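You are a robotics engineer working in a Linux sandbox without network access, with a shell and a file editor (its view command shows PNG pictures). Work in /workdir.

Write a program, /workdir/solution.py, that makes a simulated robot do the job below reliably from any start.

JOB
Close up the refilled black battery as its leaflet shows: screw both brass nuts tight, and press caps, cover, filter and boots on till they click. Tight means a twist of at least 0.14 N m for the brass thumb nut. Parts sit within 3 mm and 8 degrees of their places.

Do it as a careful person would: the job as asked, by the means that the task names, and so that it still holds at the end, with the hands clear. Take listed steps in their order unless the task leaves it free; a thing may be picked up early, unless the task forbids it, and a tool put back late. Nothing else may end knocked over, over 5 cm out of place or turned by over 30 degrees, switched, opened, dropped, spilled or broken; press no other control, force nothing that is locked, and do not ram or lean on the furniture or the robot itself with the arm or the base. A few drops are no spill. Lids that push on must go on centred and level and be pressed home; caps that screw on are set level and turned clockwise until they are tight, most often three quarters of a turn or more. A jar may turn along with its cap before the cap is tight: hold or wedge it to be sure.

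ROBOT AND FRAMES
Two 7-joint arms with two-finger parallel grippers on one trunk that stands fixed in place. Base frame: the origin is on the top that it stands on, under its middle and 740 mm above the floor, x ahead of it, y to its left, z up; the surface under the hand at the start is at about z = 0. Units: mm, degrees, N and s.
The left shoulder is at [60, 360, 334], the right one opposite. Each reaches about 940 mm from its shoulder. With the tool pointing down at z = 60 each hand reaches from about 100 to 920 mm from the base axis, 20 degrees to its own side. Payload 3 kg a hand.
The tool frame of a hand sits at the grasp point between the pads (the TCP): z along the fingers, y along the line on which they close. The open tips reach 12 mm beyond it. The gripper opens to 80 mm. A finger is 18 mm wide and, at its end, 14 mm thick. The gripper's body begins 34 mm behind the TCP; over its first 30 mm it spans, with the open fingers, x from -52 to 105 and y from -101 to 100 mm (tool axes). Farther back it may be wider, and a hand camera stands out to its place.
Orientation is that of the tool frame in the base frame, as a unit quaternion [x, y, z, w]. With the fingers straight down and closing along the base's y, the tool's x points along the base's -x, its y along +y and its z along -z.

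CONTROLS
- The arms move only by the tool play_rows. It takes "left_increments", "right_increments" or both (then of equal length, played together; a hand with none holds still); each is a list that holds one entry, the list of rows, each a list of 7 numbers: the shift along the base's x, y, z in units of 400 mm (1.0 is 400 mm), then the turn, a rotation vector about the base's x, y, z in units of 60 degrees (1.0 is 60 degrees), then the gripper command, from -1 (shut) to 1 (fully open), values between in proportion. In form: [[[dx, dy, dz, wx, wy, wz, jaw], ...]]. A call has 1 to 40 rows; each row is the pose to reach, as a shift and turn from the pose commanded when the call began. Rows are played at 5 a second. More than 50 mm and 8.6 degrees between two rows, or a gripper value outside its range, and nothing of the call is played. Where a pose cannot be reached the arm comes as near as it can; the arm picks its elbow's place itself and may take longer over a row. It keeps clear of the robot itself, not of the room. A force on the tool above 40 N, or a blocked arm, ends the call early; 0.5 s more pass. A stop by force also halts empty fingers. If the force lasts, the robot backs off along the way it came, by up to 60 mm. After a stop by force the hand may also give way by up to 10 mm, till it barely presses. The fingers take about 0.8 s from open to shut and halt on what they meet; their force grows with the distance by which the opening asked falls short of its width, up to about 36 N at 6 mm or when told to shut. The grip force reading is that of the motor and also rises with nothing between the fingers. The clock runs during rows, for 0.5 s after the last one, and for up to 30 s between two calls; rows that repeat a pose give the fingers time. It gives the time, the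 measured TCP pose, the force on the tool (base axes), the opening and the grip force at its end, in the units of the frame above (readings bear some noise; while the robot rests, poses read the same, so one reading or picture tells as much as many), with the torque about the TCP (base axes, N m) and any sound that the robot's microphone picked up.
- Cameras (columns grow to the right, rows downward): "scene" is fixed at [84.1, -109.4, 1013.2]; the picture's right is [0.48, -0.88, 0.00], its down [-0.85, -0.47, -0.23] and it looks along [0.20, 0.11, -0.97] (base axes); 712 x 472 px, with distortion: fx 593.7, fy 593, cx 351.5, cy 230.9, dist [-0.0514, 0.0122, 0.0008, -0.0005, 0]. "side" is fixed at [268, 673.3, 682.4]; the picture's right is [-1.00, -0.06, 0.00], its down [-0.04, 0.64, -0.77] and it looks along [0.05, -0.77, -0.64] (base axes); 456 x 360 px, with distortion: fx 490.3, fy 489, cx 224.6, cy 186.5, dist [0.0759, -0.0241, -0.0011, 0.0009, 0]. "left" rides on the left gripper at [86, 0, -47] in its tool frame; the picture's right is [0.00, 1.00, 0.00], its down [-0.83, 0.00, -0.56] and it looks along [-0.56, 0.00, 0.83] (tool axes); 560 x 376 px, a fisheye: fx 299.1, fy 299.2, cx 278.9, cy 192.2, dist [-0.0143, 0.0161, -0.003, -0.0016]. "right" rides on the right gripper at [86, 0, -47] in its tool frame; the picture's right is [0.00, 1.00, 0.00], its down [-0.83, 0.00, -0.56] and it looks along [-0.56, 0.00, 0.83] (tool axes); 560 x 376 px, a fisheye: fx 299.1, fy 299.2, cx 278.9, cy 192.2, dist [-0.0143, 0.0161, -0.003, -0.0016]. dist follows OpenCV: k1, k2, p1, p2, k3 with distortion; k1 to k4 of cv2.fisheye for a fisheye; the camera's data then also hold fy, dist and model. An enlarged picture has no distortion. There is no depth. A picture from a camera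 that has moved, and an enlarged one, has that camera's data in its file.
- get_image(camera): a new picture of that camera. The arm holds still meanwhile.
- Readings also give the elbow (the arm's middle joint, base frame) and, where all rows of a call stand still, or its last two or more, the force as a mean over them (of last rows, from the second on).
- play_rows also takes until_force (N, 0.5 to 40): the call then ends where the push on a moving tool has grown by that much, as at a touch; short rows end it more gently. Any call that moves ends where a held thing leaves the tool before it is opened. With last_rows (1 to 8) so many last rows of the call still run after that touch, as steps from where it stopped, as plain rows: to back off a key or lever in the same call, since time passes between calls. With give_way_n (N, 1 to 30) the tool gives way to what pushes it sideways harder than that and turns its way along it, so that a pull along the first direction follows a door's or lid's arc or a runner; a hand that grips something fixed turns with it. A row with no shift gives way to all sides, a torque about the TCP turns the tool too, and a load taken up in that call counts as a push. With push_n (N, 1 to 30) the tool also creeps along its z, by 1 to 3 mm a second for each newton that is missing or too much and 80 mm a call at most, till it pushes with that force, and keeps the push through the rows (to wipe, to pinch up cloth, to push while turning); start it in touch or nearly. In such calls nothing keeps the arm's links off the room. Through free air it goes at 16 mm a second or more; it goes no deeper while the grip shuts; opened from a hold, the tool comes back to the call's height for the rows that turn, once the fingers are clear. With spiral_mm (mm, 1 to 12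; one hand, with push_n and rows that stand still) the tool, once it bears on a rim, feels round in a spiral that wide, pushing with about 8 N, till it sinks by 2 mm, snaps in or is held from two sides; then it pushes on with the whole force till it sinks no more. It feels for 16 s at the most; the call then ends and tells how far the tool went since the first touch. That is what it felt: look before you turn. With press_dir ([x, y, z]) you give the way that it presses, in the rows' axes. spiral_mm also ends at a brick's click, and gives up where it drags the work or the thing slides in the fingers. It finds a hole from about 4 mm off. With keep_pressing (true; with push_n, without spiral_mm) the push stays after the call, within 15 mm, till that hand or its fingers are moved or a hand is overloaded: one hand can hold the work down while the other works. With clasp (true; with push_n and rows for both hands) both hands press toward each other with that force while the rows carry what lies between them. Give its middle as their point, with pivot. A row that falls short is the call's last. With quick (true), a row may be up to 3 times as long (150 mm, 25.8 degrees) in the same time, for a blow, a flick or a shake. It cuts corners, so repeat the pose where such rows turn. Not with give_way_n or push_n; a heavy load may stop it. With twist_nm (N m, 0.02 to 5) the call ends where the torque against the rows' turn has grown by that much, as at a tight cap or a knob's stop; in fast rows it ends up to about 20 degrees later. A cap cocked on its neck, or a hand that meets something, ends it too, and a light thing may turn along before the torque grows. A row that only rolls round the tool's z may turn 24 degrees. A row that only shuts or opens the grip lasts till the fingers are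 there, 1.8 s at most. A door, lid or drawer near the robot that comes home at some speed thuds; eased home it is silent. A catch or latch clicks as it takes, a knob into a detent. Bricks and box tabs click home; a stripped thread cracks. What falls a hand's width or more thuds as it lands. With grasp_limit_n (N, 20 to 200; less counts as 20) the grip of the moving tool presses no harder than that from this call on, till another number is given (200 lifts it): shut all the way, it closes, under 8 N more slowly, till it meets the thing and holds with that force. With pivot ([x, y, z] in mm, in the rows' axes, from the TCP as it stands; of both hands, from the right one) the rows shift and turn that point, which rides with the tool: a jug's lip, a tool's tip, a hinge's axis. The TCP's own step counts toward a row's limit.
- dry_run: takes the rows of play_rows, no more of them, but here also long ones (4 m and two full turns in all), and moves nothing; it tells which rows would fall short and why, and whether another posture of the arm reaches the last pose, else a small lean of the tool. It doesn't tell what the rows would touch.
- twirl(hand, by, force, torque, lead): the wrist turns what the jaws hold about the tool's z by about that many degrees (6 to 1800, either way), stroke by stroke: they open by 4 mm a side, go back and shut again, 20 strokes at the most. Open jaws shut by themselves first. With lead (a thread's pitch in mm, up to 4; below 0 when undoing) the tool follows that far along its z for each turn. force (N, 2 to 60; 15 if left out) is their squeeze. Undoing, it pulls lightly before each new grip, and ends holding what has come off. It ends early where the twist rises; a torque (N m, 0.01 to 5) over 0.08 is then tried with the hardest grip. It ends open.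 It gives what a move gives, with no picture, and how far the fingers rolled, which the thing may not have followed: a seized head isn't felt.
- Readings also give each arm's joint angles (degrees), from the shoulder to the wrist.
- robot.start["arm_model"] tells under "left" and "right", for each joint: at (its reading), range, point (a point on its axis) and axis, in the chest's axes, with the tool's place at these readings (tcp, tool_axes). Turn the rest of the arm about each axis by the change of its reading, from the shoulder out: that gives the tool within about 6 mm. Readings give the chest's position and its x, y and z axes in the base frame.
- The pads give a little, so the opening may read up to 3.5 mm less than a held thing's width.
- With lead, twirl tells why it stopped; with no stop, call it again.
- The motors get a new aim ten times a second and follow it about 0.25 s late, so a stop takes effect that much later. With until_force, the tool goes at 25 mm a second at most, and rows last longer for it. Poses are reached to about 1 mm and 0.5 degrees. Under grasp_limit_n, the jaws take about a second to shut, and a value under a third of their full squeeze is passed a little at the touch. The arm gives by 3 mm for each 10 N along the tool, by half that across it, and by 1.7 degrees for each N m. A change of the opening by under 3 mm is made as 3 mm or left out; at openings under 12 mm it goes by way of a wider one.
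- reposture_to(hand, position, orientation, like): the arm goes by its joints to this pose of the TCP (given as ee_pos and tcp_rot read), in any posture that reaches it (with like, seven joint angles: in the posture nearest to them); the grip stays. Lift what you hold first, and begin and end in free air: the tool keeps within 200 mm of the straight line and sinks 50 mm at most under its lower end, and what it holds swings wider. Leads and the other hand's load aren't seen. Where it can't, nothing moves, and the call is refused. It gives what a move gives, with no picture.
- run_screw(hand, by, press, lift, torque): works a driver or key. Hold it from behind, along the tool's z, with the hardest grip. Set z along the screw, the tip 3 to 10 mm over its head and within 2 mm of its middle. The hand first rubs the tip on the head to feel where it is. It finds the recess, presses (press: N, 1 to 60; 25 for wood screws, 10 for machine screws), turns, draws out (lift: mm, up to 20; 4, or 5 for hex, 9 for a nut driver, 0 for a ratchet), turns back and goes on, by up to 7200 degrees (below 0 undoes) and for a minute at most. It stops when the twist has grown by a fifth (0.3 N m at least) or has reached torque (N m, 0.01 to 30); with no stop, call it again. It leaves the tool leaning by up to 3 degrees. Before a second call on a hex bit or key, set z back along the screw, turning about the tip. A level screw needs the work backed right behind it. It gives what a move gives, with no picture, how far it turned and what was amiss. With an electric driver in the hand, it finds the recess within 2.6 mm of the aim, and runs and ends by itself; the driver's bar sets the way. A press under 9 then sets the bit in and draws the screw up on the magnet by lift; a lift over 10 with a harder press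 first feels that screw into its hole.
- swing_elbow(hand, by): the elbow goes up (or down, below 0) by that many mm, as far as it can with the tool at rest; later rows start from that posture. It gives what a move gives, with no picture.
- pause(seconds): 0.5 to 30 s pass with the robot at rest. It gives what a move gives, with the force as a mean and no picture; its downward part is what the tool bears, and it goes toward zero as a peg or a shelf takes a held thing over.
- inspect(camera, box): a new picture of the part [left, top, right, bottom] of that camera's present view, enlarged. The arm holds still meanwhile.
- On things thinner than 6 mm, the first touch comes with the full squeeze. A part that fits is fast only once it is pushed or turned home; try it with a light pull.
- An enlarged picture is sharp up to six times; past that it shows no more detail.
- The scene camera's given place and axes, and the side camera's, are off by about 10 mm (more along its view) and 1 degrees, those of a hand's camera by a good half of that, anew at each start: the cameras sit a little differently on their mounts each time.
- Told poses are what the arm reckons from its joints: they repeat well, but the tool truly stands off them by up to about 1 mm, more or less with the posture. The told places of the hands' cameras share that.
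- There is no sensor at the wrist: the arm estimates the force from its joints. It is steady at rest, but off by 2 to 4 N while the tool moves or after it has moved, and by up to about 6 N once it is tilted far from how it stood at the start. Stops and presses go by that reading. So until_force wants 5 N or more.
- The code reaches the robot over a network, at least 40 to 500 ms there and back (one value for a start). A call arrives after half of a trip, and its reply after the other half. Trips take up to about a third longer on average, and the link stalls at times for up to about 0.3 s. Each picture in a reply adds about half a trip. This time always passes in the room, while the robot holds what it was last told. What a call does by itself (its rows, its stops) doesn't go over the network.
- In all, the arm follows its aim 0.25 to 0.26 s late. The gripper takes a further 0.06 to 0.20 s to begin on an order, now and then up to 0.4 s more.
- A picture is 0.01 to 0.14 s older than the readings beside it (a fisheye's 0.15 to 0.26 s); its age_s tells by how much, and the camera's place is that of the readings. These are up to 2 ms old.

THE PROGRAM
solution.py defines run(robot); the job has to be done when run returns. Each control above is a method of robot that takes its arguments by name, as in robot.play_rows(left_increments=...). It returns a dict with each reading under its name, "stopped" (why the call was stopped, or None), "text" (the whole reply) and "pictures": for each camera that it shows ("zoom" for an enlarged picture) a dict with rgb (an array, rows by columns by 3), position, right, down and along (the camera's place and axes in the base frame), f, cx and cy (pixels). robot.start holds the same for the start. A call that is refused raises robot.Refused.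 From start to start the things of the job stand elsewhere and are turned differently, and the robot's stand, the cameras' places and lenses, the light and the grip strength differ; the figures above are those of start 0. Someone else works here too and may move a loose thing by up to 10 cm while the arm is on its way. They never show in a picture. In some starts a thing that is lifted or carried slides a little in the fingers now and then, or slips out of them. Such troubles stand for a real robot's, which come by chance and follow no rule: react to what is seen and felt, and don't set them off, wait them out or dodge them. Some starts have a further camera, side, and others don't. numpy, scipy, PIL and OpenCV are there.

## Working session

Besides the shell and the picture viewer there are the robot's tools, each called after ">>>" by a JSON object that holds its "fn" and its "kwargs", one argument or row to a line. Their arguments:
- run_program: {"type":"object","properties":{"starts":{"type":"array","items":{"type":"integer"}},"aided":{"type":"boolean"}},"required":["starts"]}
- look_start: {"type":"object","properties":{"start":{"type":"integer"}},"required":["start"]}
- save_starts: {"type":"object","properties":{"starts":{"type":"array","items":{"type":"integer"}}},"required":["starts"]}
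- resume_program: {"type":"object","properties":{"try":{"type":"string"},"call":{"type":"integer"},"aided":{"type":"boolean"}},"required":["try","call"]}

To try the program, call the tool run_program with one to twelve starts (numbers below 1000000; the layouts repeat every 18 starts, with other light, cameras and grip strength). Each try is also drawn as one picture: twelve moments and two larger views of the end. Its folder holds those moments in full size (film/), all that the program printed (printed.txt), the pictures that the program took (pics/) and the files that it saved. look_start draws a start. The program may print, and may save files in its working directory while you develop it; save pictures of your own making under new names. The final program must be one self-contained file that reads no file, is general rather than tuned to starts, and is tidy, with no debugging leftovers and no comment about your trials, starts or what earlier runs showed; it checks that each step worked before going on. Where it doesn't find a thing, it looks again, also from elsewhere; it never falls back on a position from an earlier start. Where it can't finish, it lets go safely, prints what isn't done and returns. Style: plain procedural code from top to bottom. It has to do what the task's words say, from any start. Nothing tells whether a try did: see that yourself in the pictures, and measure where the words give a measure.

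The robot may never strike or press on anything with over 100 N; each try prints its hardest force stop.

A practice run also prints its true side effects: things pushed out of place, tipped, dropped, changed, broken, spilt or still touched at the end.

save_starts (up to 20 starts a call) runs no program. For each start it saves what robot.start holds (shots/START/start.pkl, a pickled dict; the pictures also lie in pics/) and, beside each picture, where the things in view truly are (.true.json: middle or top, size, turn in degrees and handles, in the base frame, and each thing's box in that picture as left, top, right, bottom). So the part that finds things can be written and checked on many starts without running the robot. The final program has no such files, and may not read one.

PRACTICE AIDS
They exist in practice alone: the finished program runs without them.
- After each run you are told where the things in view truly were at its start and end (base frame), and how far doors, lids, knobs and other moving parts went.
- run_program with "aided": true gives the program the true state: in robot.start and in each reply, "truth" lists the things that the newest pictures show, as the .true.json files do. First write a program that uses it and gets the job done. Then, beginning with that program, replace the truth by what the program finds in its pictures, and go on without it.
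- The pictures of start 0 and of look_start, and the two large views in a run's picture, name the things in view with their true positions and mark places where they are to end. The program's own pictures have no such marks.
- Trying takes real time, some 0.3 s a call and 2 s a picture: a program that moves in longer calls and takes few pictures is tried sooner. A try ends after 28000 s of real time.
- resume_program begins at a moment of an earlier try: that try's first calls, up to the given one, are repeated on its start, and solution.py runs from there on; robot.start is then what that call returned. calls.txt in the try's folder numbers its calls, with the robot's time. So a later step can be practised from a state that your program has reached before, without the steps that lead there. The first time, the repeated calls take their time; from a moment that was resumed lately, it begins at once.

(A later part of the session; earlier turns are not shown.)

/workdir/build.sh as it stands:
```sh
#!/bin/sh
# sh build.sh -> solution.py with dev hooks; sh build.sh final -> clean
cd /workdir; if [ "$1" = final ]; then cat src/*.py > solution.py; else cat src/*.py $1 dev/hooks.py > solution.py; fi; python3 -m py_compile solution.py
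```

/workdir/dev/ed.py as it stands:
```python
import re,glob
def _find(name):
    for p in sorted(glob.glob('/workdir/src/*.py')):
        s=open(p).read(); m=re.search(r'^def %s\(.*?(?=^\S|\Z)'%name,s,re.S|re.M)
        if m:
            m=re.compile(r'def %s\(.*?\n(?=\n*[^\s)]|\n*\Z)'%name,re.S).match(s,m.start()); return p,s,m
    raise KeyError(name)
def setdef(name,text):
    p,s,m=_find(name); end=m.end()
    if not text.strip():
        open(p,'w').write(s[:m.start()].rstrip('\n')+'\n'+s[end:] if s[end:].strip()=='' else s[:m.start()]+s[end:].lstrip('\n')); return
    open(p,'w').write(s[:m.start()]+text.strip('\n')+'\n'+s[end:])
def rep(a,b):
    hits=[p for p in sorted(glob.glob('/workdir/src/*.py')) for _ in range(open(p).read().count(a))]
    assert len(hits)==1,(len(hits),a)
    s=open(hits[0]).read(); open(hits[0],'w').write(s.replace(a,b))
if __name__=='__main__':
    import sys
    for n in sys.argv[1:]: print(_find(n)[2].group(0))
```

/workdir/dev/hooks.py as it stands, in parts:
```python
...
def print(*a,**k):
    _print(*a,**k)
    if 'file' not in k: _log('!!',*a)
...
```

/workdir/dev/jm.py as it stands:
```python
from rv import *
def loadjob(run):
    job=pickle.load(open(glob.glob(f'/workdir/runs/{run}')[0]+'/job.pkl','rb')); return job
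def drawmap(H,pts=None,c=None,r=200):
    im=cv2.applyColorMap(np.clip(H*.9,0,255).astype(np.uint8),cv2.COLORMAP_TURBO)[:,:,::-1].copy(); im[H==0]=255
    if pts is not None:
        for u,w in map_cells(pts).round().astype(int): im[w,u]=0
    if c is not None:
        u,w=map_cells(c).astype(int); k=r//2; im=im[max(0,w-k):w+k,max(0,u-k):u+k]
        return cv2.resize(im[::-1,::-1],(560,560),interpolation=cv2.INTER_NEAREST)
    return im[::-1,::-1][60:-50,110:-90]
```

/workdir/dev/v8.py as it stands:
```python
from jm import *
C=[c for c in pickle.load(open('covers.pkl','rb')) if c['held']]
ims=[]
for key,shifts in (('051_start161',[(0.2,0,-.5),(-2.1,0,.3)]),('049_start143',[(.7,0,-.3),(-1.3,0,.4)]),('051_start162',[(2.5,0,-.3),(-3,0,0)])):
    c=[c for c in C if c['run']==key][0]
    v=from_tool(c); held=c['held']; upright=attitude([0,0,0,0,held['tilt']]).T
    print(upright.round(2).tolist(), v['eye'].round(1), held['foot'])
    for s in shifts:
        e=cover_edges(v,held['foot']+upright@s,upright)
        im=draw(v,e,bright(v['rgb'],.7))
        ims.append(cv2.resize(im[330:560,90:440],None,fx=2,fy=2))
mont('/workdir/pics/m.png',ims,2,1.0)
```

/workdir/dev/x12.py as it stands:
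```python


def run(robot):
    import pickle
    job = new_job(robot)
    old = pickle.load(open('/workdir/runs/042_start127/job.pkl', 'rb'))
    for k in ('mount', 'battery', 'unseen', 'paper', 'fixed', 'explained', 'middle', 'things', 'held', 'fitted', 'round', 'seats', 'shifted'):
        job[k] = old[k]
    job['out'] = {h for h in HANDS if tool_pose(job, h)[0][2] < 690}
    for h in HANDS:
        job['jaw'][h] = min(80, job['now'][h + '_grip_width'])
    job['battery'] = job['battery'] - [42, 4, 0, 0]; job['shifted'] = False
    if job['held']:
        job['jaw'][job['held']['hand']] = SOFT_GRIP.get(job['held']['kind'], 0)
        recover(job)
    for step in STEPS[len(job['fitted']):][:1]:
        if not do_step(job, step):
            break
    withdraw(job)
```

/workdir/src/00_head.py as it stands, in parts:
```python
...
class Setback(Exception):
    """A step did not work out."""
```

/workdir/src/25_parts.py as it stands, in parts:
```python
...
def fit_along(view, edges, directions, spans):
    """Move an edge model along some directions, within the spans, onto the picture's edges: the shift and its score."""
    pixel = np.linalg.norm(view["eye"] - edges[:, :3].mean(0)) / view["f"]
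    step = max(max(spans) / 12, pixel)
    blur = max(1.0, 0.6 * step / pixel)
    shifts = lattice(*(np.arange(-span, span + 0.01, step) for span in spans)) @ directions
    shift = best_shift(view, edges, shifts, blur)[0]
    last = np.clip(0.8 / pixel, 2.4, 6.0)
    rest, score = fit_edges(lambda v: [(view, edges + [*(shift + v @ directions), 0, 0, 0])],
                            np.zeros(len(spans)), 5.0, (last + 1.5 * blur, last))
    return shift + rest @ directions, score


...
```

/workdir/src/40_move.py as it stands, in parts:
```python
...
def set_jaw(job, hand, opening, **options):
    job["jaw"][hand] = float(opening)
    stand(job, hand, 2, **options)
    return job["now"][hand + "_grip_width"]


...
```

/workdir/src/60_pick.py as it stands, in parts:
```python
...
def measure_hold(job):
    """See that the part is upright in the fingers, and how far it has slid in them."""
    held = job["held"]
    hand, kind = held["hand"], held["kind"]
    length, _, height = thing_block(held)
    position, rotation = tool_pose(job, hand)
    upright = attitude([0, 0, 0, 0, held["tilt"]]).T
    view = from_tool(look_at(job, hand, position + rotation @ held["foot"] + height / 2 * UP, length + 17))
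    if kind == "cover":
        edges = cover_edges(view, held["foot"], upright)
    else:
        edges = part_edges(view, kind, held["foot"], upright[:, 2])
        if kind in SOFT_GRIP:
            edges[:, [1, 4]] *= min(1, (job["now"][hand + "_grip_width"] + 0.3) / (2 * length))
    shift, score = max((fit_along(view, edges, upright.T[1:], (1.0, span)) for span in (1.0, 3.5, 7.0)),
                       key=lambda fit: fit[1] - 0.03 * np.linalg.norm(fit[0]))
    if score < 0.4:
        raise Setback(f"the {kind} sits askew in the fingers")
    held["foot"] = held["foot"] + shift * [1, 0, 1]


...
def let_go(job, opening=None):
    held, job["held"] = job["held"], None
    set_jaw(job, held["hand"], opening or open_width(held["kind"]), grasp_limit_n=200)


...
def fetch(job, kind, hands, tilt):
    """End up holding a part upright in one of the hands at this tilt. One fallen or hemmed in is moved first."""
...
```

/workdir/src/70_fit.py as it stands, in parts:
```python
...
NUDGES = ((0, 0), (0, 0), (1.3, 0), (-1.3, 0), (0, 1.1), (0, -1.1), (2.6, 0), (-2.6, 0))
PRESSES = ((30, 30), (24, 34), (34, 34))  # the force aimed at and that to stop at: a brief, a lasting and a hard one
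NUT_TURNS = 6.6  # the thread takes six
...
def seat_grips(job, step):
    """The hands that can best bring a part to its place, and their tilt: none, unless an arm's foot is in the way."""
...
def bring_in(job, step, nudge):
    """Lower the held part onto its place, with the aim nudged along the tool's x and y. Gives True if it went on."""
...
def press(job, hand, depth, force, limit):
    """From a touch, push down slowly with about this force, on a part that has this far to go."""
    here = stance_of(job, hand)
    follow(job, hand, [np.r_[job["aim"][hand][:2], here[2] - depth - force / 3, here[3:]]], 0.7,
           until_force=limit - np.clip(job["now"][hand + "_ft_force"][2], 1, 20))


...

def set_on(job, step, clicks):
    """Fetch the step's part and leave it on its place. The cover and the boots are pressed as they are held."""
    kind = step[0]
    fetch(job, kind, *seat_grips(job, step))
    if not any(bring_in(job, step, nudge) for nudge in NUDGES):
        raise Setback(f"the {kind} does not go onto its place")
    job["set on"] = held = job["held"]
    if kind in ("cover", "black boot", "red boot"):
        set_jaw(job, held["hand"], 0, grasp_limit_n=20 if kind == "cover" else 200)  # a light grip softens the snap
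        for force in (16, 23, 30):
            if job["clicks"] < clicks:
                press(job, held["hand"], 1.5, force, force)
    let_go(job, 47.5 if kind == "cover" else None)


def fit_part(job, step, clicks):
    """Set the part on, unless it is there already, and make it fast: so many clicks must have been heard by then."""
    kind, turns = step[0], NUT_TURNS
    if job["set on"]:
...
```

View /workdir/pics/m.png

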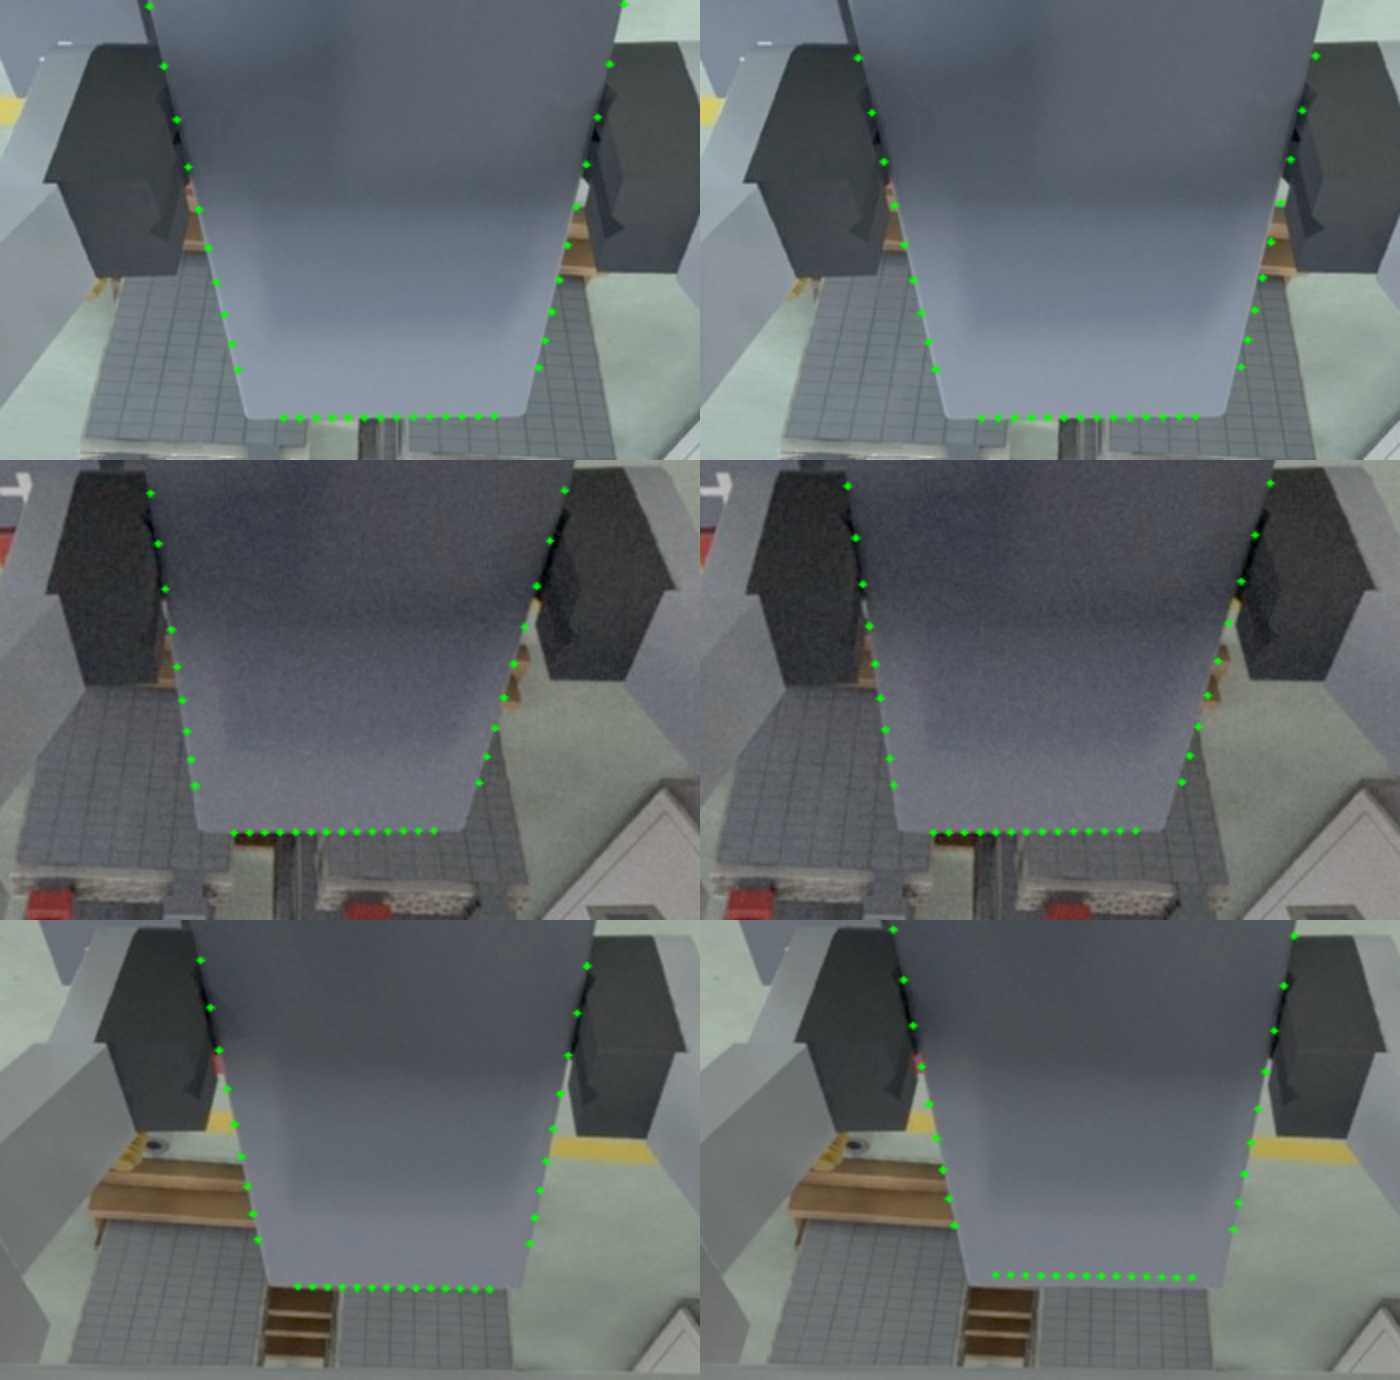

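```bash
cd /workdir/dev; sed -i 's/im\[330:560,90:440\],None,fx=2,fy=2/im[0:230,0:560],None,fx=1.3,fy=1.3/' v8.py; python3 v8.py >/dev/null
```

```text
(no output)
```

View /workdir/pics/m.png

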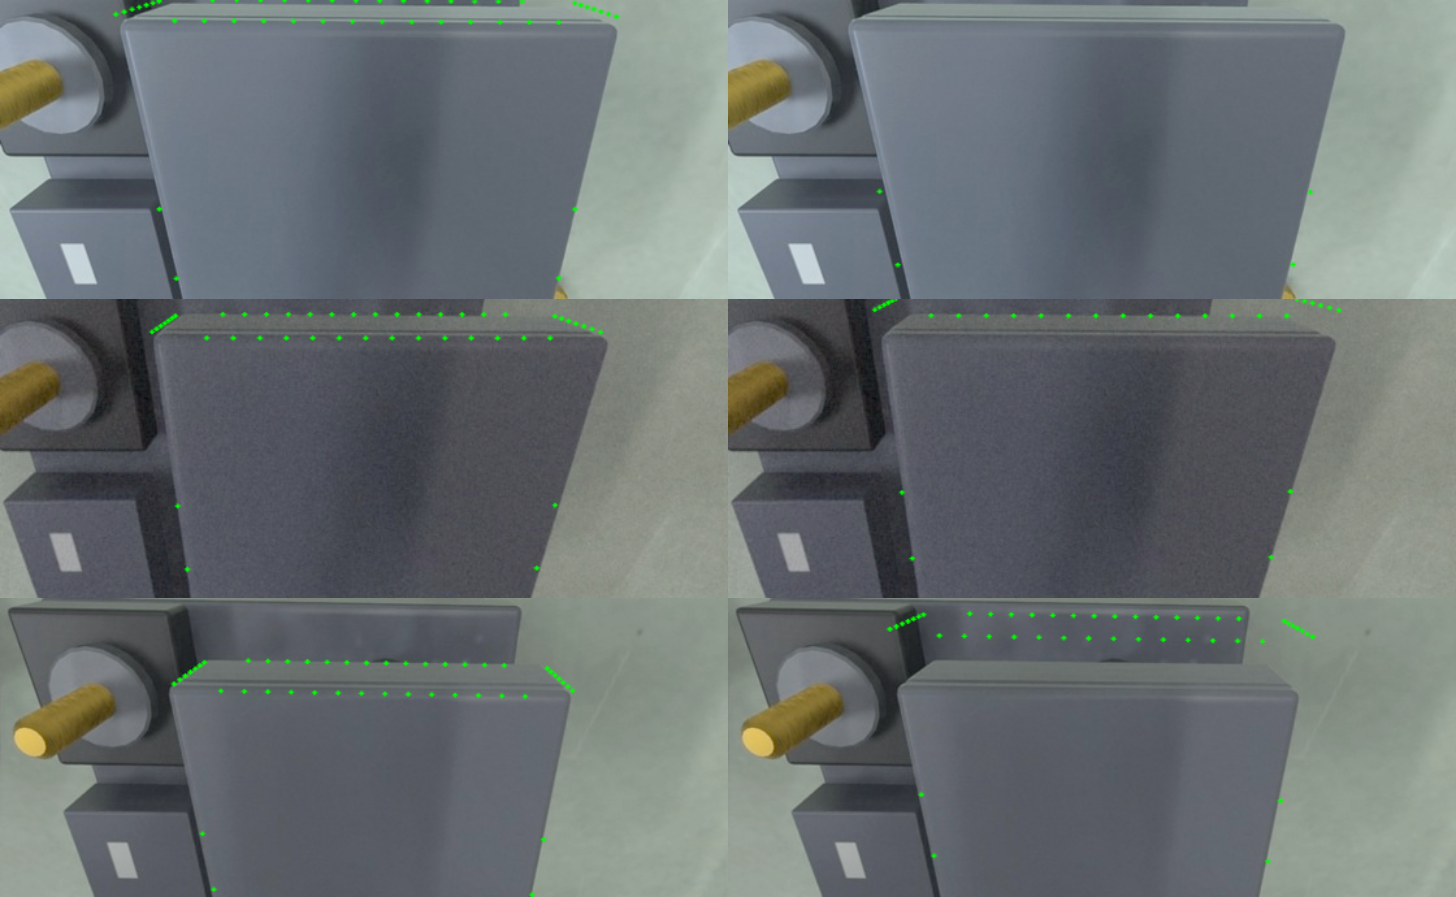

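```bash
cd /workdir; sed -n 1,66p src/50_look.py; cat src/80_run.py
```

```text
# ---------------------------------------------------------------- looking

def look(job, hand, box=None):
    """A picture from a hand's camera: all of its view, or the given box enlarged.

    The camera's place is counted from its usual seat on the hand, wherever the robot reckons it to be.
    """
    if box is None:
        picture = command(job, "get_image", camera=hand)["pictures"][hand]
    else:
        picture = command(job, "inspect", camera=hand, box=[int(value) for value in box])["pictures"]["zoom"]
    position, rotation = tool_pose(job, hand)
    job["seats"][hand].append((picture["position"] - position) @ rotation)
    usual = picture["position"] + rotation @ (CAMERA - np.median(job["seats"][hand], 0))
    return mounted({**picture, "position": usual}, job["mount"].get(hand, np.zeros(6)))


def look_at(job, hand, point, radius):
    """An enlarged picture of what lies within a radius of a point."""
    lens = from_tool(mounted(job["lens"][hand], job["mount"].get(hand, np.zeros(6))))
    position, rotation = tool_pose(job, hand)
    local = (np.asarray(point, float) - position) @ rotation
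    size = np.array(lens["rgb"].shape[1::-1])
    half = min(lens["f"] * np.arctan2(radius, np.linalg.norm(local - lens["eye"])), 0.42 * size[1])
    middle = np.clip(project(lens, local), half, size - half)
    return look(job, hand, [*(middle - half), *(middle + half)])


def calibrate(job, hand):
    """Learn how the hand's camera sits on its mount."""
    set_jaw(job, hand, 80)
    position, rotation = tool_pose(job, hand)
    close_ups = [look_at(job, hand, position + rotation @ (4, 48 * side, 0), 28) for side in (-1, 1)]
    mount, score = fit_mount(look(job, hand), close_ups)
    if score > 0.7:
        job["mount"][hand] = mount


def note_battery(job, view):
    """Update the battery's pose if this picture shows it."""
    known = [job["battery"]] if job["battery"] is not None else []
    for guess in itertools.chain(known, battery_guesses(view)):
        edges = open_battery_edges(view, guess, job["fitted"])
        pixels = project(view, on_battery(guess, edges[:, :3]))
        edges = edges[inside(view, pixels, 8) & ~sample(hand_shadow(job, view), pixels)]
        if len(edges) >= 50:
            pose, score = fit_battery(view, guess, edges)
            if score > 0.55 and abs(pose[2]) < 8:
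                job["battery"] = pose
                return True
    return False


def hand_shadow(job, view):
    """The pixels that the fingers and what they hold may hide."""
    shadow = np.zeros(view["rgb"].shape[:2], np.uint8)
    if job["held"]:
        length, width, height = thing_block(job["held"])
        width = width or length
        part = box_points((-length - 3, length + 3), (-width - 1, width + 1), (-height, 1), 200) + job["held"]["foot"]
        for points in (part, finger_points(2 * width + 3)):
            cv2.fillConvexPoly(shadow, cv2.convexHull(project(from_tool(view), points).astype(np.int32)), 1)
    return shadow > 0



# ---------------------------------------------------------------- the job

def new_job(robot):
    """All that the program knows of the robot, the bench and the work so far."""
    xs, ys = (corner + 1 + 2 * CELL * np.arange(cells // 2) for corner, cells in zip(MAP_CORNER, MAP_CELLS))
    ground = lattice(xs, ys, [0])
    space = lattice(xs, ys, np.arange(2, UNSEEN, 10), [0]).astype(np.int16)
    behind = footprint((-120, 0), 0, 120, 800)
    job = {
        "robot": robot,
        "now": dict(robot.start),  # the latest readings
        "clicks": 0,  # heard so far
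        "jaw": {hand: 80.0 for hand in HANDS},  # the openings asked for
        "out": set(HANDS),  # the arms that are not parked
        "seats": {hand: [] for hand in HANDS},  # the told places of the hands' cameras, in the tool frame
        "mount": {},  # the errors of their mounts
        "battery": None,  # its pose
        "shifted": False,  # whether it has been pushed aside
        "things": [],  # what lies loose on the bench
        "middle": None,  # of the job's parts
        "round": 0,  # of looking: what is seen later replaces what was seen earlier
        "studied": [],  # places looked at from all sides
        "ground": ground,  # points on the bench
        "paper": np.zeros(len(ground)),  # how white each of them looked
        "unseen": space,  # points above the bench that may be taken, each with how often it seemed free
        "fixed": None,  # the heights that follow from these
        "explained": behind,  # the cells in which only known things stand
        "held": None,  # the part in the fingers
        "set on": None,  # the part that is on its place but not yet fast
        "fitted": [],  # the steps done
        "lost near": None,  # where to look first after a setback
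        "chosen": [],  # the option last taken
        "doubted": [],  # those that led to setbacks in this step
        "unfit": [],  # hands and tilts that have failed to reach this step's part or place
        "takers": list(HANDS),  # the hands that are to fit this step's part
        "used spots": [],  # where parts have been put down in this step
    }
    for x, y, length, width, _ in ROBOT:
        job["explained"] |= footprint((x, y), 0, length + 28, width and width + 28)
    job["aim"] = {hand: tool_pose(job, hand)[0] for hand in HANDS}
    job["lens"] = {hand: look(job, hand) for hand in HANDS}
    return job


def recover(job):
    """After a setback: free the hand, and look at where it happened."""
    for hand in job["out"]:
        if job["held"] and job["held"] is job["set on"]:
            let_go(job)
        rise(job, hand, 170)
    if job["held"]:
        put_down(job)
    if job["lost near"] is not None:
        look_again(job, job["lost near"])


def do_step(job, step):
    clicks = job["clicks"] + (step[0] not in BORE)
    for attempt in range(14):
        try:
            if attempt:
                recover(job)
            fit_part(job, step, clicks)
        except (Setback, job["robot"].Refused) as setback:
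            print(f"{step[0]}: {setback}")
            job["doubted"] += job["chosen"]
            continue
        job["fitted"].append(step)
        job.update({"set on": None, "lost near": None, "doubted": [], "unfit": [], "used spots": []})
        return True
    return False


def withdraw(job):
    """Put down what is still held, if need be right below the hand, and take the hands away."""
    for attempt in range(3):
        try:
            if job["held"] and attempt:
                hand = job["held"]["hand"]
                follow(job, hand, [at_level(stance_of(job, hand), TIP + 2)], 3.0, until_force=8)
                let_go(job)
            elif job["held"]:
                recover(job)
            for hand in list(job["out"]):
                park(job, hand)
            return
        except (Setback, job["robot"].Refused) as setback:
            print(f"withdrawing: {setback}")


def get_bearings(job):
    """Find the battery and the middle of its parts."""
    for _ in range(3):
        try:
            for hand in job["out"]:
                rise(job, hand, 400)
            survey(job)
            parts = [thing["at"] for thing in job["things"] if thing["kind"]]
            if parts:
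                job["middle"] = np.median(parts, 0)
                return search(job, lambda: job["battery"] is not None)
        except (Setback, job["robot"].Refused) as setback:
            print(f"looking round: {setback}")
    return False


def run(robot):
    job = new_job(robot)
    if get_bearings(job):
        for step in STEPS:
            if not do_step(job, step):
                break
    withdraw(job)
    missing = [step[0] for step in STEPS if step not in job["fitted"]]
    print("Not done: " + ", ".join(missing) if missing else "The battery is closed up.")
```

```bash
cd /workdir; python3 - <<'E'
import glob,re
for f in sorted(glob.glob('runs/0[345]*/trace.txt')):
    if int(f[5:8])<35: continue
    L=open(f).read().split('\n')
    idx=[i for i,l in enumerate(L) if l.startswith('== STEP')]
    if len(idx)<7: continue
    seg=L[idx[5]:idx[6]+1]
    if 'cover' in seg[-1] and any('press_on_top' in l for l in seg):
        print(f, idx[5], idx[6])
        k=[i for i,l in enumerate(seg) if 'press_on_top' in l][0]
        for l in seg[k-9:k]: print('   ',l[:150])
        for l in seg[k:]:
            if 'snap' in l: print('  >',l[:170])
E
```

```text
runs/035_start76/trace.txt 254 417
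       measure_hold<bring_in [ 0.  -0.1  0.2] 0.54
       measure_hold<bring_in [ 0.  -0.1  0.3] 0.56
       measure_hold<bring_in [ 0.  -0.   0.3] 0.56
    341 588.8 bring_in<set_on  r [243.1, -27.0, 117.7] F [0.0, -0.2, 0.4] Tz 0.09 w 43.3 34.1  
    342 593.4 bring_in<set_on  r [242.4, -27.1, 99.1] F [-1.7, -3.3, 8.5] Tz 0.2 w 43.3 34.7  
    343 594.8 bring_in<set_on  r [242.4, -26.9, 98.7] F [-2.0, -5.0, 13.5] Tz 0.17 w 43.3 34.1  
    344 596.0 set_on  r [242.4, -26.9, 98.8] F [-2.4, -5.0, 14.0] Tz 0.19 w 43.3 21.2  
    345 597.1 press<set_on  r [242.4, -27.1, 98.5] F [0.6, 0.5, 1.4] Tz 0.15 w 43.3 20.9  heard: snap | stopped in row 2 (right hand): TOUCH
    346 598.9 let_go<set_on  r [242.2, -27.1, 98.4] F [-0.6, 1.7, -0.4] Tz 0.2 w 47.4 0.1  heard: pop
  > 407 722.4 press<press_on_top  r [242.5, -27.0, 106.7] F [-4.1, -7.0, 26.0] Tz -0.04 w 0.0 23.3  heard: snap
  > 469 851.4 press<press_on_top  r [251.0, 17.5, 106.2] F [-4.0, -8.6, 24.9] Tz 0.13 w 0.0 26.7  heard: snap
runs/050_start151/trace.txt 215 250
       measure_hold<bring_in [-0.  -0.  -0.3] 0.81
    259 363.6 bring_in<set_on  r [162.1, 10.4, 118.0] F [-0.1, 0.5, 1.3] Tz 0.03 w 43.2 41.1  
    260 367.9 bring_in<set_on  r [162.1, 11.1, 98.5] F [0.2, 0.3, 5.3] Tz 0.09 w 43.2 42.1  
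    261 369.0 bring_in<set_on  r [162.2, 11.2, 98.5] F [-0.1, 0.3, 3.3] Tz 0.1 w 43.2 42.0  stopped in row 3 (right hand): TOUCH
    262 369.9 set_on  r [162.1, 11.2, 98.5] F [-0.6, 0.7, 1.7] Tz 0.11 w 43.5 22.6  
    263 371.4 press<set_on  r [162.1, 11.3, 98.4] F [-0.6, -3.4, 7.8] Tz 0.09 w 43.5 21.8  stopped in row 4 (right hand): TOUCH
    264 372.8 press<set_on  r [162.1, 11.3, 98.4] F [0.2, -3.2, 7.2] Tz 0.08 w 43.5 21.9  stopped in row 4 (right hand): TOUCH
    265 374.5 press<set_on  r [162.0, 11.4, 98.4] F [-0.8, -3.2, 8.4] Tz 0.05 w 43.5 21.9  stopped in row 6 (right hand): TOUCH
    266 375.6 let_go<set_on  r [161.7, 11.4, 97.5] F [-0.2, -0.7, 0.8] Tz 0.05 w 47.5 0.0  
  > 272 385.9 press<press_on_top  r [162.1, 11.9, 107.2] F [-1.0, 0.6, 1.1] Tz 0.14 w 0.0 32.6  heard: snap | stopped in row 11 (right hand): TOUCH
runs/051_start162/trace.txt 272 2320
       measure_hold<bring_in [-0.  -0.1 -0.5] 0.56
    364 566.8 bring_in<set_on  l [322.7, 15.6, 117.0] F [-2.4, 1.4, 1.7] Tz -0.1 w 43.0 34.5  
    365 571.0 bring_in<set_on  l [323.5, 14.8, 100.5] F [-3.2, 0.9, 2.2] Tz -0.05 w 43.0 34.7  stopped in row 19 (left hand): TOUCH
    366 572.3 bring_in<set_on  l [323.9, 14.4, 99.1] F [-1.6, 0.9, 1.9] Tz -0.04 w 43.0 35.2  stopped in row 4 (left hand): TOUCH
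    367 573.3 set_on  l [323.9, 14.4, 99.1] F [-1.7, 0.6, 0.7] Tz -0.02 w 43.3 21.6  
    368 575.6 press<set_on  l [324.1, 13.5, 97.8] F [-2.1, 1.0, 3.1] Tz -0.03 w 43.5 21.8  stopped in row 9 (left hand): TOUCH
    369 577.9 press<set_on  l [324.1, 13.8, 98.7] F [-1.2, -1.4, 0.4] Tz -0.03 w 43.5 21.8  stopped in row 9 (left hand): TOUCH
    370 581.2 press<set_on  l [324.3, 13.8, 97.7] F [-0.1, -1.8, 1.2] Tz -0.05 w 43.5 22.5  stopped in row 13 (left hand): TOUCH
    371 582.3 let_go<set_on  l [324.0, 14.9, 97.7] F [0.4, -0.5, 0.4] Tz -0.14 w 47.5 0.2  
```

```bash
cd /workdir && python3 - <<'E'
import sys; sys.path.insert(0,'/workdir/dev')
from ed import *
rep('''"""Move an edge model along some directions, within the spans, onto the picture's edges: the shift and its score."""''','''"""Move an edge model along the directions, within the spans, onto the picture's edges: the shift and its score."""''')
rep('''    shift, score = max((fit_along(view, edges, upright.T[1:], (1.0, span)) for span in (1.0, 3.5, 7.0)),
                       key=lambda fit: fit[1] - 0.03 * np.linalg.norm(fit[0]))
''','''    axes = [0, 1, 2] if kind == "cover" else [1, 2]
    fits = [fit_along(view, edges, upright.T[axes], np.take((span, 1.0, span), axes)) for span in (1.0, 3.5, 7.0)]
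    shift, score = max(fits, key=lambda fit: fit[1] - 0.03 * np.linalg.norm(fit[0]))
''')
setdef('set_on','''def set_on(job, step, clicks):
    """Fetch the step's part and leave it on its place. The cover and the boots are pressed as they are held."""
    kind = step[0]
    fetch(job, kind, *seat_grips(job, step))
    for along in COVER_PLAY if kind == "cover" else (0,):
        job["set on"] = None
        if not any(bring_in(job, step, (x + along, y)) for x, y in NUDGES):
            raise Setback(f"the {kind} does not go onto its place")
        job["set on"] = held = job["held"]
        if kind in ("cover", "black boot", "red boot"):
            set_jaw(job, held["hand"], 0, grasp_limit_n=20 if kind == "cover" else 200)  # a light grip softens the snap
            for force in (16, 23, 30):
                if job["clicks"] < clicks:
                    press(job, held["hand"], 1.5, force, force)
        if job["clicks"] >= clicks:
            break
    let_go(job, 47.5 if kind == "cover" else None)
''')
rep('''PRESSES = (''','''COVER_PLAY = (0, 2.0, -2.0, 0)  # along its length the cover goes on farther from its place than it clicks
PRESSES = (''')
E
sh build.sh; grep -n "STEP\|sight cover" runs/051_start162/trace.txt | head -9; grep -n -B6 "sight cover" runs/051_start162/trace.txt | head -8 | cut -c1-140; cat dev/mk.sh; python3 dev/ed.py command follow way_to go_first_reachable
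```

```text
69:== STEP cap True 1
98:== STEP cap True 2
127:== STEP cap True 3
158:== STEP cap True 4
212:== STEP cap True 5
273:== STEP cap True 6
320:  sight cover [373.4 169.6] 0.74
2321:== STEP cover False 6
314-  chose (0.4, 'left', [414.0, 156.0, 333.0, -19.0, 34.0], [-29, -4, 55, 119, 7, 97, 5])
315-345 536.7 look_down<look_again  l [414.9, 156.2, 332.9] F [-0.1, -0.8, -2.4] Tz -0.11 w 80.0 0.0  
316-  battery [302.65  12.55  -2.43  96.28] 0.95 57
317-348 541.3 travel<fetch  l [372.5, 168.7, 87.4] F [-2.2, 0.5, -0.5] Tz -0.06 w 80.0 0.2  
318-  chose (0.0, 'left', [373.0, 168.0, 18.0, -75.0, 0.0], [-21, 5, 48, 162, -15, 16, -32])
319-349 542.2 pick_up<fetch  l [372.6, 168.7, 87.5] F [-2.2, 0.5, -0.5] Tz -0.06 w 80.0 0.0  
320:  sight cover [373.4 169.6] 0.74
#!/bin/sh
# mk.sh RUN_startS NSTEPS 'extra python' : resume template that takes over the old job
cat > /workdir/dev/x12.py <<F


def run(robot):
    import pickle
    job = new_job(robot)
    old = pickle.load(open('/workdir/runs/$1/job.pkl', 'rb'))
    for k in ('mount', 'battery', 'unseen', 'paper', 'fixed', 'explained', 'middle', 'things', 'held', 'fitted', 'round', 'seats', 'shifted'):
        job[k] = old[k]
    job['out'] = {h for h in HANDS if tool_pose(job, h)[0][2] < 690}
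    for h in HANDS:
        job['jaw'][h] = min(80, job['now'][h + '_grip_width'])
    $3
    if job['held']:
        job['jaw'][job['held']['hand']] = SOFT_GRIP.get(job['held']['kind'], 0)
        recover(job)
    for step in STEPS[len(job['fitted']):][:$2]:
        if not do_step(job, step):
            break
    withdraw(job)
F
sh /workdir/build.sh dev/x12.py
def command(job, control, **arguments):
    reply = getattr(job["robot"], control)(**arguments)
    job["now"].update(reply)
    for line in reply["text"].splitlines():
        if line.startswith("heard:"):
            job["clicks"] += line.count("snap") + line.count("click") - line.count("pop")
    if "hand" in arguments:
        job["aim"][arguments["hand"]] = tool_pose(job, arguments["hand"])[0]
    return reply

def follow(job, hand, stances, step=42.0, **options):
    """Move through the stances. Gives True if a touch that was asked for ended the move."""
    fine = spaced(job, hand, stances + 2 * stances[-1:], step)
    while fine:
        here = stance_of(job, hand)
        if np.linalg.norm((fine[0] - here)[:3]) > 49 or np.linalg.norm(wrap((fine[0] - here)[3:])) > 8.4:
            raise Setback("the arm fell short on its way")
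        some = list(itertools.takewhile(lambda stance: np.linalg.norm((stance - fine[0])[3:]) < 160, fine[:40]))
        fine = fine[len(some) - 1:] if len(some) < len(fine) else []
        stopped = play(job, hand, rows_for(job, hand, some), **options)["stopped"]
        check_hold(job, hand)
        if stopped and "left the tool" in stopped:  # said of soft parts that are still held
            passed = 1 + np.argmin(np.linalg.norm(some - stance_of(job, hand), axis=1))
            fine = spaced(job, hand, some[passed:] + fine, 1.1 * step)
        elif stopped and "until_force" in options:
            return True
        elif stopped:
            raise Setback(stopped)
    if np.linalg.norm(stance_of(job, hand)[:3] - stances[-1][:3]) > 12:
        raise Setback("the arm fell short of its aim")
    return False

def way_to(job, hand, stance, lowest=148):
    """An empty hand travels high, and a part is carried no higher than need be."""
    heights, here, kind = height_map(job), stance_of(job, hand), job["held"] and job["held"]["kind"]
    return route(hand, here, stance, padded(heights * (heights <= UNSEEN), 14 if kind else 20), load_points(kind),
                 0 if kind or apart(here, stance) < 20 else lowest)

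def go_first_reachable(job, options, tries=24):
    """Of options (cost, hand, stances, ...), take the cheapest that is in reach, and go to or over its first stance."""
    options = sorted((option for option in options if np.isfinite(option[0])), key=lambda option: option[0])[:400]
    failed, remedies = [], {hand: [edge_away, limber] if job["held"] else [limber] for hand in job["out"]}

    def doubt(option):
        likeness = [np.linalg.norm((option[2][-1] - other[2][-1]) / [60, 60, 60, 30, 15])
                    for other in failed + job["doubted"] if other[1] == option[1]]
        return option[0] + 3 * (option[1] not in job["out"]) + 5 * np.sum(np.exp(-np.square(likeness)))

    while options and len(failed) < tries:
        option = options.pop(int(np.argmin([doubt(option) for option in options])))
        _, hand, stances, *_ = option
        take_turn(job, hand)
        way = way_to(job, hand, stances[0])
        if in_reach(job, hand, way + stances):
            job["chosen"] = [option]
            travel(job, hand, way)
            return option
        failed.append(option)
        if remedies.get(hand) and (len(failed) > 5 or not options):
            remedies[hand].pop(0)(job, hand)
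            options, failed = options + failed, []
    return None
```

```bash
cd /workdir && sh dev/mk.sh 051_start162 1 'job["things"]=[t for t in job["things"] if t["kind"]!="cover"]+[{"kind":"cover","at":np.array([372.5,168.2]),"heading":-75.0,"score":1,"round":0}]' && python3 dev/ed.py note_things loose | head -50
```

```text
def note_things(job, hand, view):
    """Update the list of loose things from a picture taken from above."""
    def gone(thing):
        pixels = project(view, ring_edges(*thing["at"], 6, 4.5, 8)[:, :3])
        return inside(view, pixels, 8).all() and sample(bench_mask(view), pixels).mean() > 0.7

    things = [thing for thing in job["things"] if not gone(thing)]
    for found in find_round_parts(view) + find_cover(view):
        same = [thing for thing in things
                if apart(thing["at"], found["at"]) < 12 or thing["kind"] == found["kind"] == "cover"]
        others = [thing for thing in things if not any(thing is other for other in same)]
        if job["middle"] is not None and found["kind"] != "cover":
            if any(thing["score"] > 0 and (thing["kind"] == found["kind"] or thing.get("lean"))
                   and apart(thing["at"], found["at"]) < 5 for thing in same):
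                continue
            others = [thing for thing in others if thing["score"] > 0 or apart(thing["at"], found["at"]) > 25]
            found = examine(job, hand, found, missing_kinds(job, others) or {found["kind"]} - {None})
        found["score"] -= 0.3 * apart(found["at"], view["eye"]) / view["eye"][2]
        if all(thing["round"] < job["round"] or thing["score"] < found["score"] for thing in same):
            things = others + [{**found, "round": job["round"]}]
    job["things"] = things
    for stray in find_strays(job, view) if job["middle"] is not None and missing_kinds(job, things) else ():
        found = examine(job, hand, stray, missing_kinds(job, things))
        if found["kind"] and all(apart(thing["at"], found["at"]) > 10 for thing in things):
            things.append({**found, "round": job["round"]})

def loose(job, kind):
    """The parts of a kind that lie among this job's things, or have rolled to where the bench was bare before."""
    def distance(thing):
        return apart(thing["at"], job["middle"])

    def rolled(thing):
        return "lean" in thing and not sample(fixed_heights(job), map_cells(thing["at"]))

    ours = [thing for thing in job["things"] if thing["kind"] == kind and (distance(thing) < 470 or rolled(thing))]
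    return sorted(ours, key=distance)[:still_needed(job, kind)]
```

>>> {"fn": "resume_program", "kwargs": {
  "try": "051_start162",
  "call": 345
}}

```text
start 162: the program ran to its end; ended at 591 s after 32 calls; force stops 1, the hardest at 40 N; side effects: none; picture: runs/052_start162/film.png
truly, at the start (base frame, mm): refilled battery middle [305.0, 13.0, 58.0], turned 96.0 degrees; terminal spacer middle [248.0, -257.0, 5.0], turned -154.0 degrees; terminal spacer middle [325.0, -209.0, 5.0], turned -71.0 degrees; rubber valve cap middle [385.0, 208.0, 6.0], turned 132.0 degrees; rubber valve cap middle [204.0, 106.0, 6.0], turned -94.0 degrees; rubber valve cap middle [209.0, 1.0, 6.0], turned 18.0 degrees; rubber valve cap middle [216.0, 46.0, 6.0], turned 117.0 degrees; rubber valve cap middle [171.0, 117.0, 6.0], turned -31.0 degrees; rubber valve cap middle [159.0, 184.0, 6.0], turned -177.0 degrees; long valve cover middle [413.0, 69.0, 7.0], turned -100.0 degrees; white vent filter middle [110.0, 26.0, 9.0], turned -26.0 degrees; brass thumb nut middle [284.0, 141.0, 6.0], turned 70.0 degrees; brass thumb nut middle [359.0, -166.0, 6.0], turned -42.0 degrees; red terminal boot middle [171.0, 50.0, 15.0], turned 145.0 degrees; black terminal boot middle [349.0, -257.0, 15.0], turned -1.0 degrees; steel knurled nut middle [287.0, 468.0, 138.0], turned -78.0 degrees
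truly, at the end (base frame, mm): refilled battery middle [302.0, 13.0, 58.0], turned 96.0 degrees; terminal spacer middle [248.0, -257.0, 5.0], turned -154.0 degrees; terminal spacer middle [325.0, -209.0, 5.0], turned -71.0 degrees; rubber valve cap middle [325.0, -20.0, 86.0], turned 125.0 degrees; rubber valve cap middle [320.0, 27.0, 86.0], turned 179.0 degrees; rubber valve cap middle [317.0, 50.0, 86.0], turned -15.0 degrees; rubber valve cap middle [315.0, 74.0, 86.0], turned 62.0 degrees; rubber valve cap middle [323.0, 4.0, 86.0], turned -119.0 degrees; rubber valve cap middle [328.0, -43.0, 86.0], turned 152.0 degrees; long valve cover middle [321.0, 15.0, 87.0], turned -83.0 degrees; white vent filter middle [110.0, 26.0, 9.0], turned -26.0 degrees; brass thumb nut middle [284.0, 141.0, 6.0], turned 70.0 degrees; brass thumb nut middle [359.0, -166.0, 6.0], turned -42.0 degrees; red terminal boot middle [171.0, 50.0, 15.0], turned 145.0 degrees; black terminal boot middle [349.0, -257.0, 15.0], turned -1.0 degrees
```

```bash
cd /workdir && tail -32 runs/052_start162/trace.txt | cut -c1-190
```

```text
4 541.4 travel<fetch  l [372.5, 167.6, 87.9] F [-2.6, 1.0, 0.1] Tz -0.06 w 80.0 0.0  
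  chose (0.0, 'left', [372.0, 168.0, 18.0, -75.0, 0.0], [-20, 5, 48, 161, -16, 16, -32])
5 542.3 pick_up<fetch  l [372.5, 167.6, 87.9] F [-2.6, 1.0, 0.1] Tz -0.06 w 80.0 0.0  
  sight cover [374.2 167.7] 0.73
7 543.7 pick_up<fetch  l [372.5, 167.6, 87.9] F [-2.6, 1.0, 0.1] Tz -0.05 w 52.9 0.1  
8 547.2 lower<pick_up  l [374.4, 167.6, 27.2] F [-1.0, 0.4, 0.6] Tz -0.13 w 52.9 0.1  
9 549.0 lower<pick_up  l [374.0, 167.5, 17.6] F [-0.8, -0.8, 1.3] Tz -0.06 w 52.9 0.0  
10 550.6 pick_up<fetch  l [374.0, 167.5, 17.6] F [-0.4, -0.6, 1.3] Tz -0.06 w 43.3 34.9  
11 552.2 pick_up<fetch  l [373.7, 167.1, 57.7] F [-1.3, 1.2, -2.3] Tz -0.03 w 43.3 34.3  
13 556.3 travel<go_over_seat  l [323.7, 15.2, 157.8] F [1.7, -0.4, -1.4] Tz -0.14 w 43.0 33.8  
  chose (1.2, 'left', [324.0, 15.0, 98.0, -84.0, 0.0], [-15, -3, 68, 150, 5, 31, -35])
15 560.2 go_any_way<sight_battery  l [367.4, 19.9, 172.1] F [-0.6, 0.4, -0.7] Tz -0.11 w 43.0 34.7  
  battery [304.44  13.77  -0.18  96.6 ] 0.94 208
17 561.8 bring_in<set_on  l [322.9, 15.9, 172.3] F [1.5, 1.3, -1.1] Tz -0.06 w 43.0 34.0  
18 564.6 bring_in<set_on  l [323.3, 15.9, 131.1] F [0.1, 1.2, 0.6] Tz -0.12 w 43.0 34.1  
   measure_hold<bring_in [-0.1 -0.   0.6] 0.81
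   measure_hold<bring_in [-0.1 -0.   0.6] 0.82
   measure_hold<bring_in [-0.1 -0.   0.6] 0.81
20 566.8 bring_in<set_on  l [323.0, 15.7, 117.7] F [-2.1, 1.3, 1.7] Tz -0.06 w 43.0 34.6  
21 570.7 bring_in<set_on  l [323.6, 15.5, 101.2] F [-2.0, 1.5, 0.0] Tz -0.01 w 43.0 34.4  stopped in row 17 (left hand): the force on the tool passed its limit at 40 N (the readings are from
22 571.7 bring_in<set_on  l [323.6, 15.5, 100.8] F [-1.2, 1.2, 1.8] Tz 0.03 w 43.0 34.3  stopped in row 2 (left hand): TOUCH
23 572.6 set_on  l [323.6, 15.4, 100.8] F [-1.7, 1.7, 0.7] Tz 0.05 w 43.3 21.7  
24 574.8 press<set_on  l [323.9, 14.9, 99.1] F [-2.9, 2.3, 1.9] Tz -0.08 w 43.3 21.7  stopped in row 8 (left hand): TOUCH
25 577.2 press<set_on  l [323.5, 15.3, 97.9] F [-2.3, 2.2, 1.2] Tz -0.21 w 43.3 21.5  heard: snap | stopped in row 10 (left hand): TOUCH
26 578.6 let_go<set_on  l [323.0, 15.2, 97.8] F [-4.1, 0.0, -0.2] Tz -0.07 w 47.7 1.4  
28 580.0   l [323.2, 14.9, 150.2] F [-0.5, -1.1, -0.7] Tz 0.0 w 47.2 0.0  
== STEP cover True 1
30 586.3 go_any_way<lead_out  l [440.9, 400.4, 399.9] F [-2.5, -0.7, -0.1] Tz -0.03 w 47.2 0.0  
31 587.8 reposture<unwind reposture_to l [436.3, 399.8, 408.8] F [-0.4, 0.6, 0.6] Tz -0.05 w 47.2 0.1  
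32 590.8 reposture<take_posture reposture_to l [506.3, 480.6, 706.1] F [-0.6, -0.9, -1.8] Tz -0.02 w 47.2 0.0  
cpu 1.614047388
```

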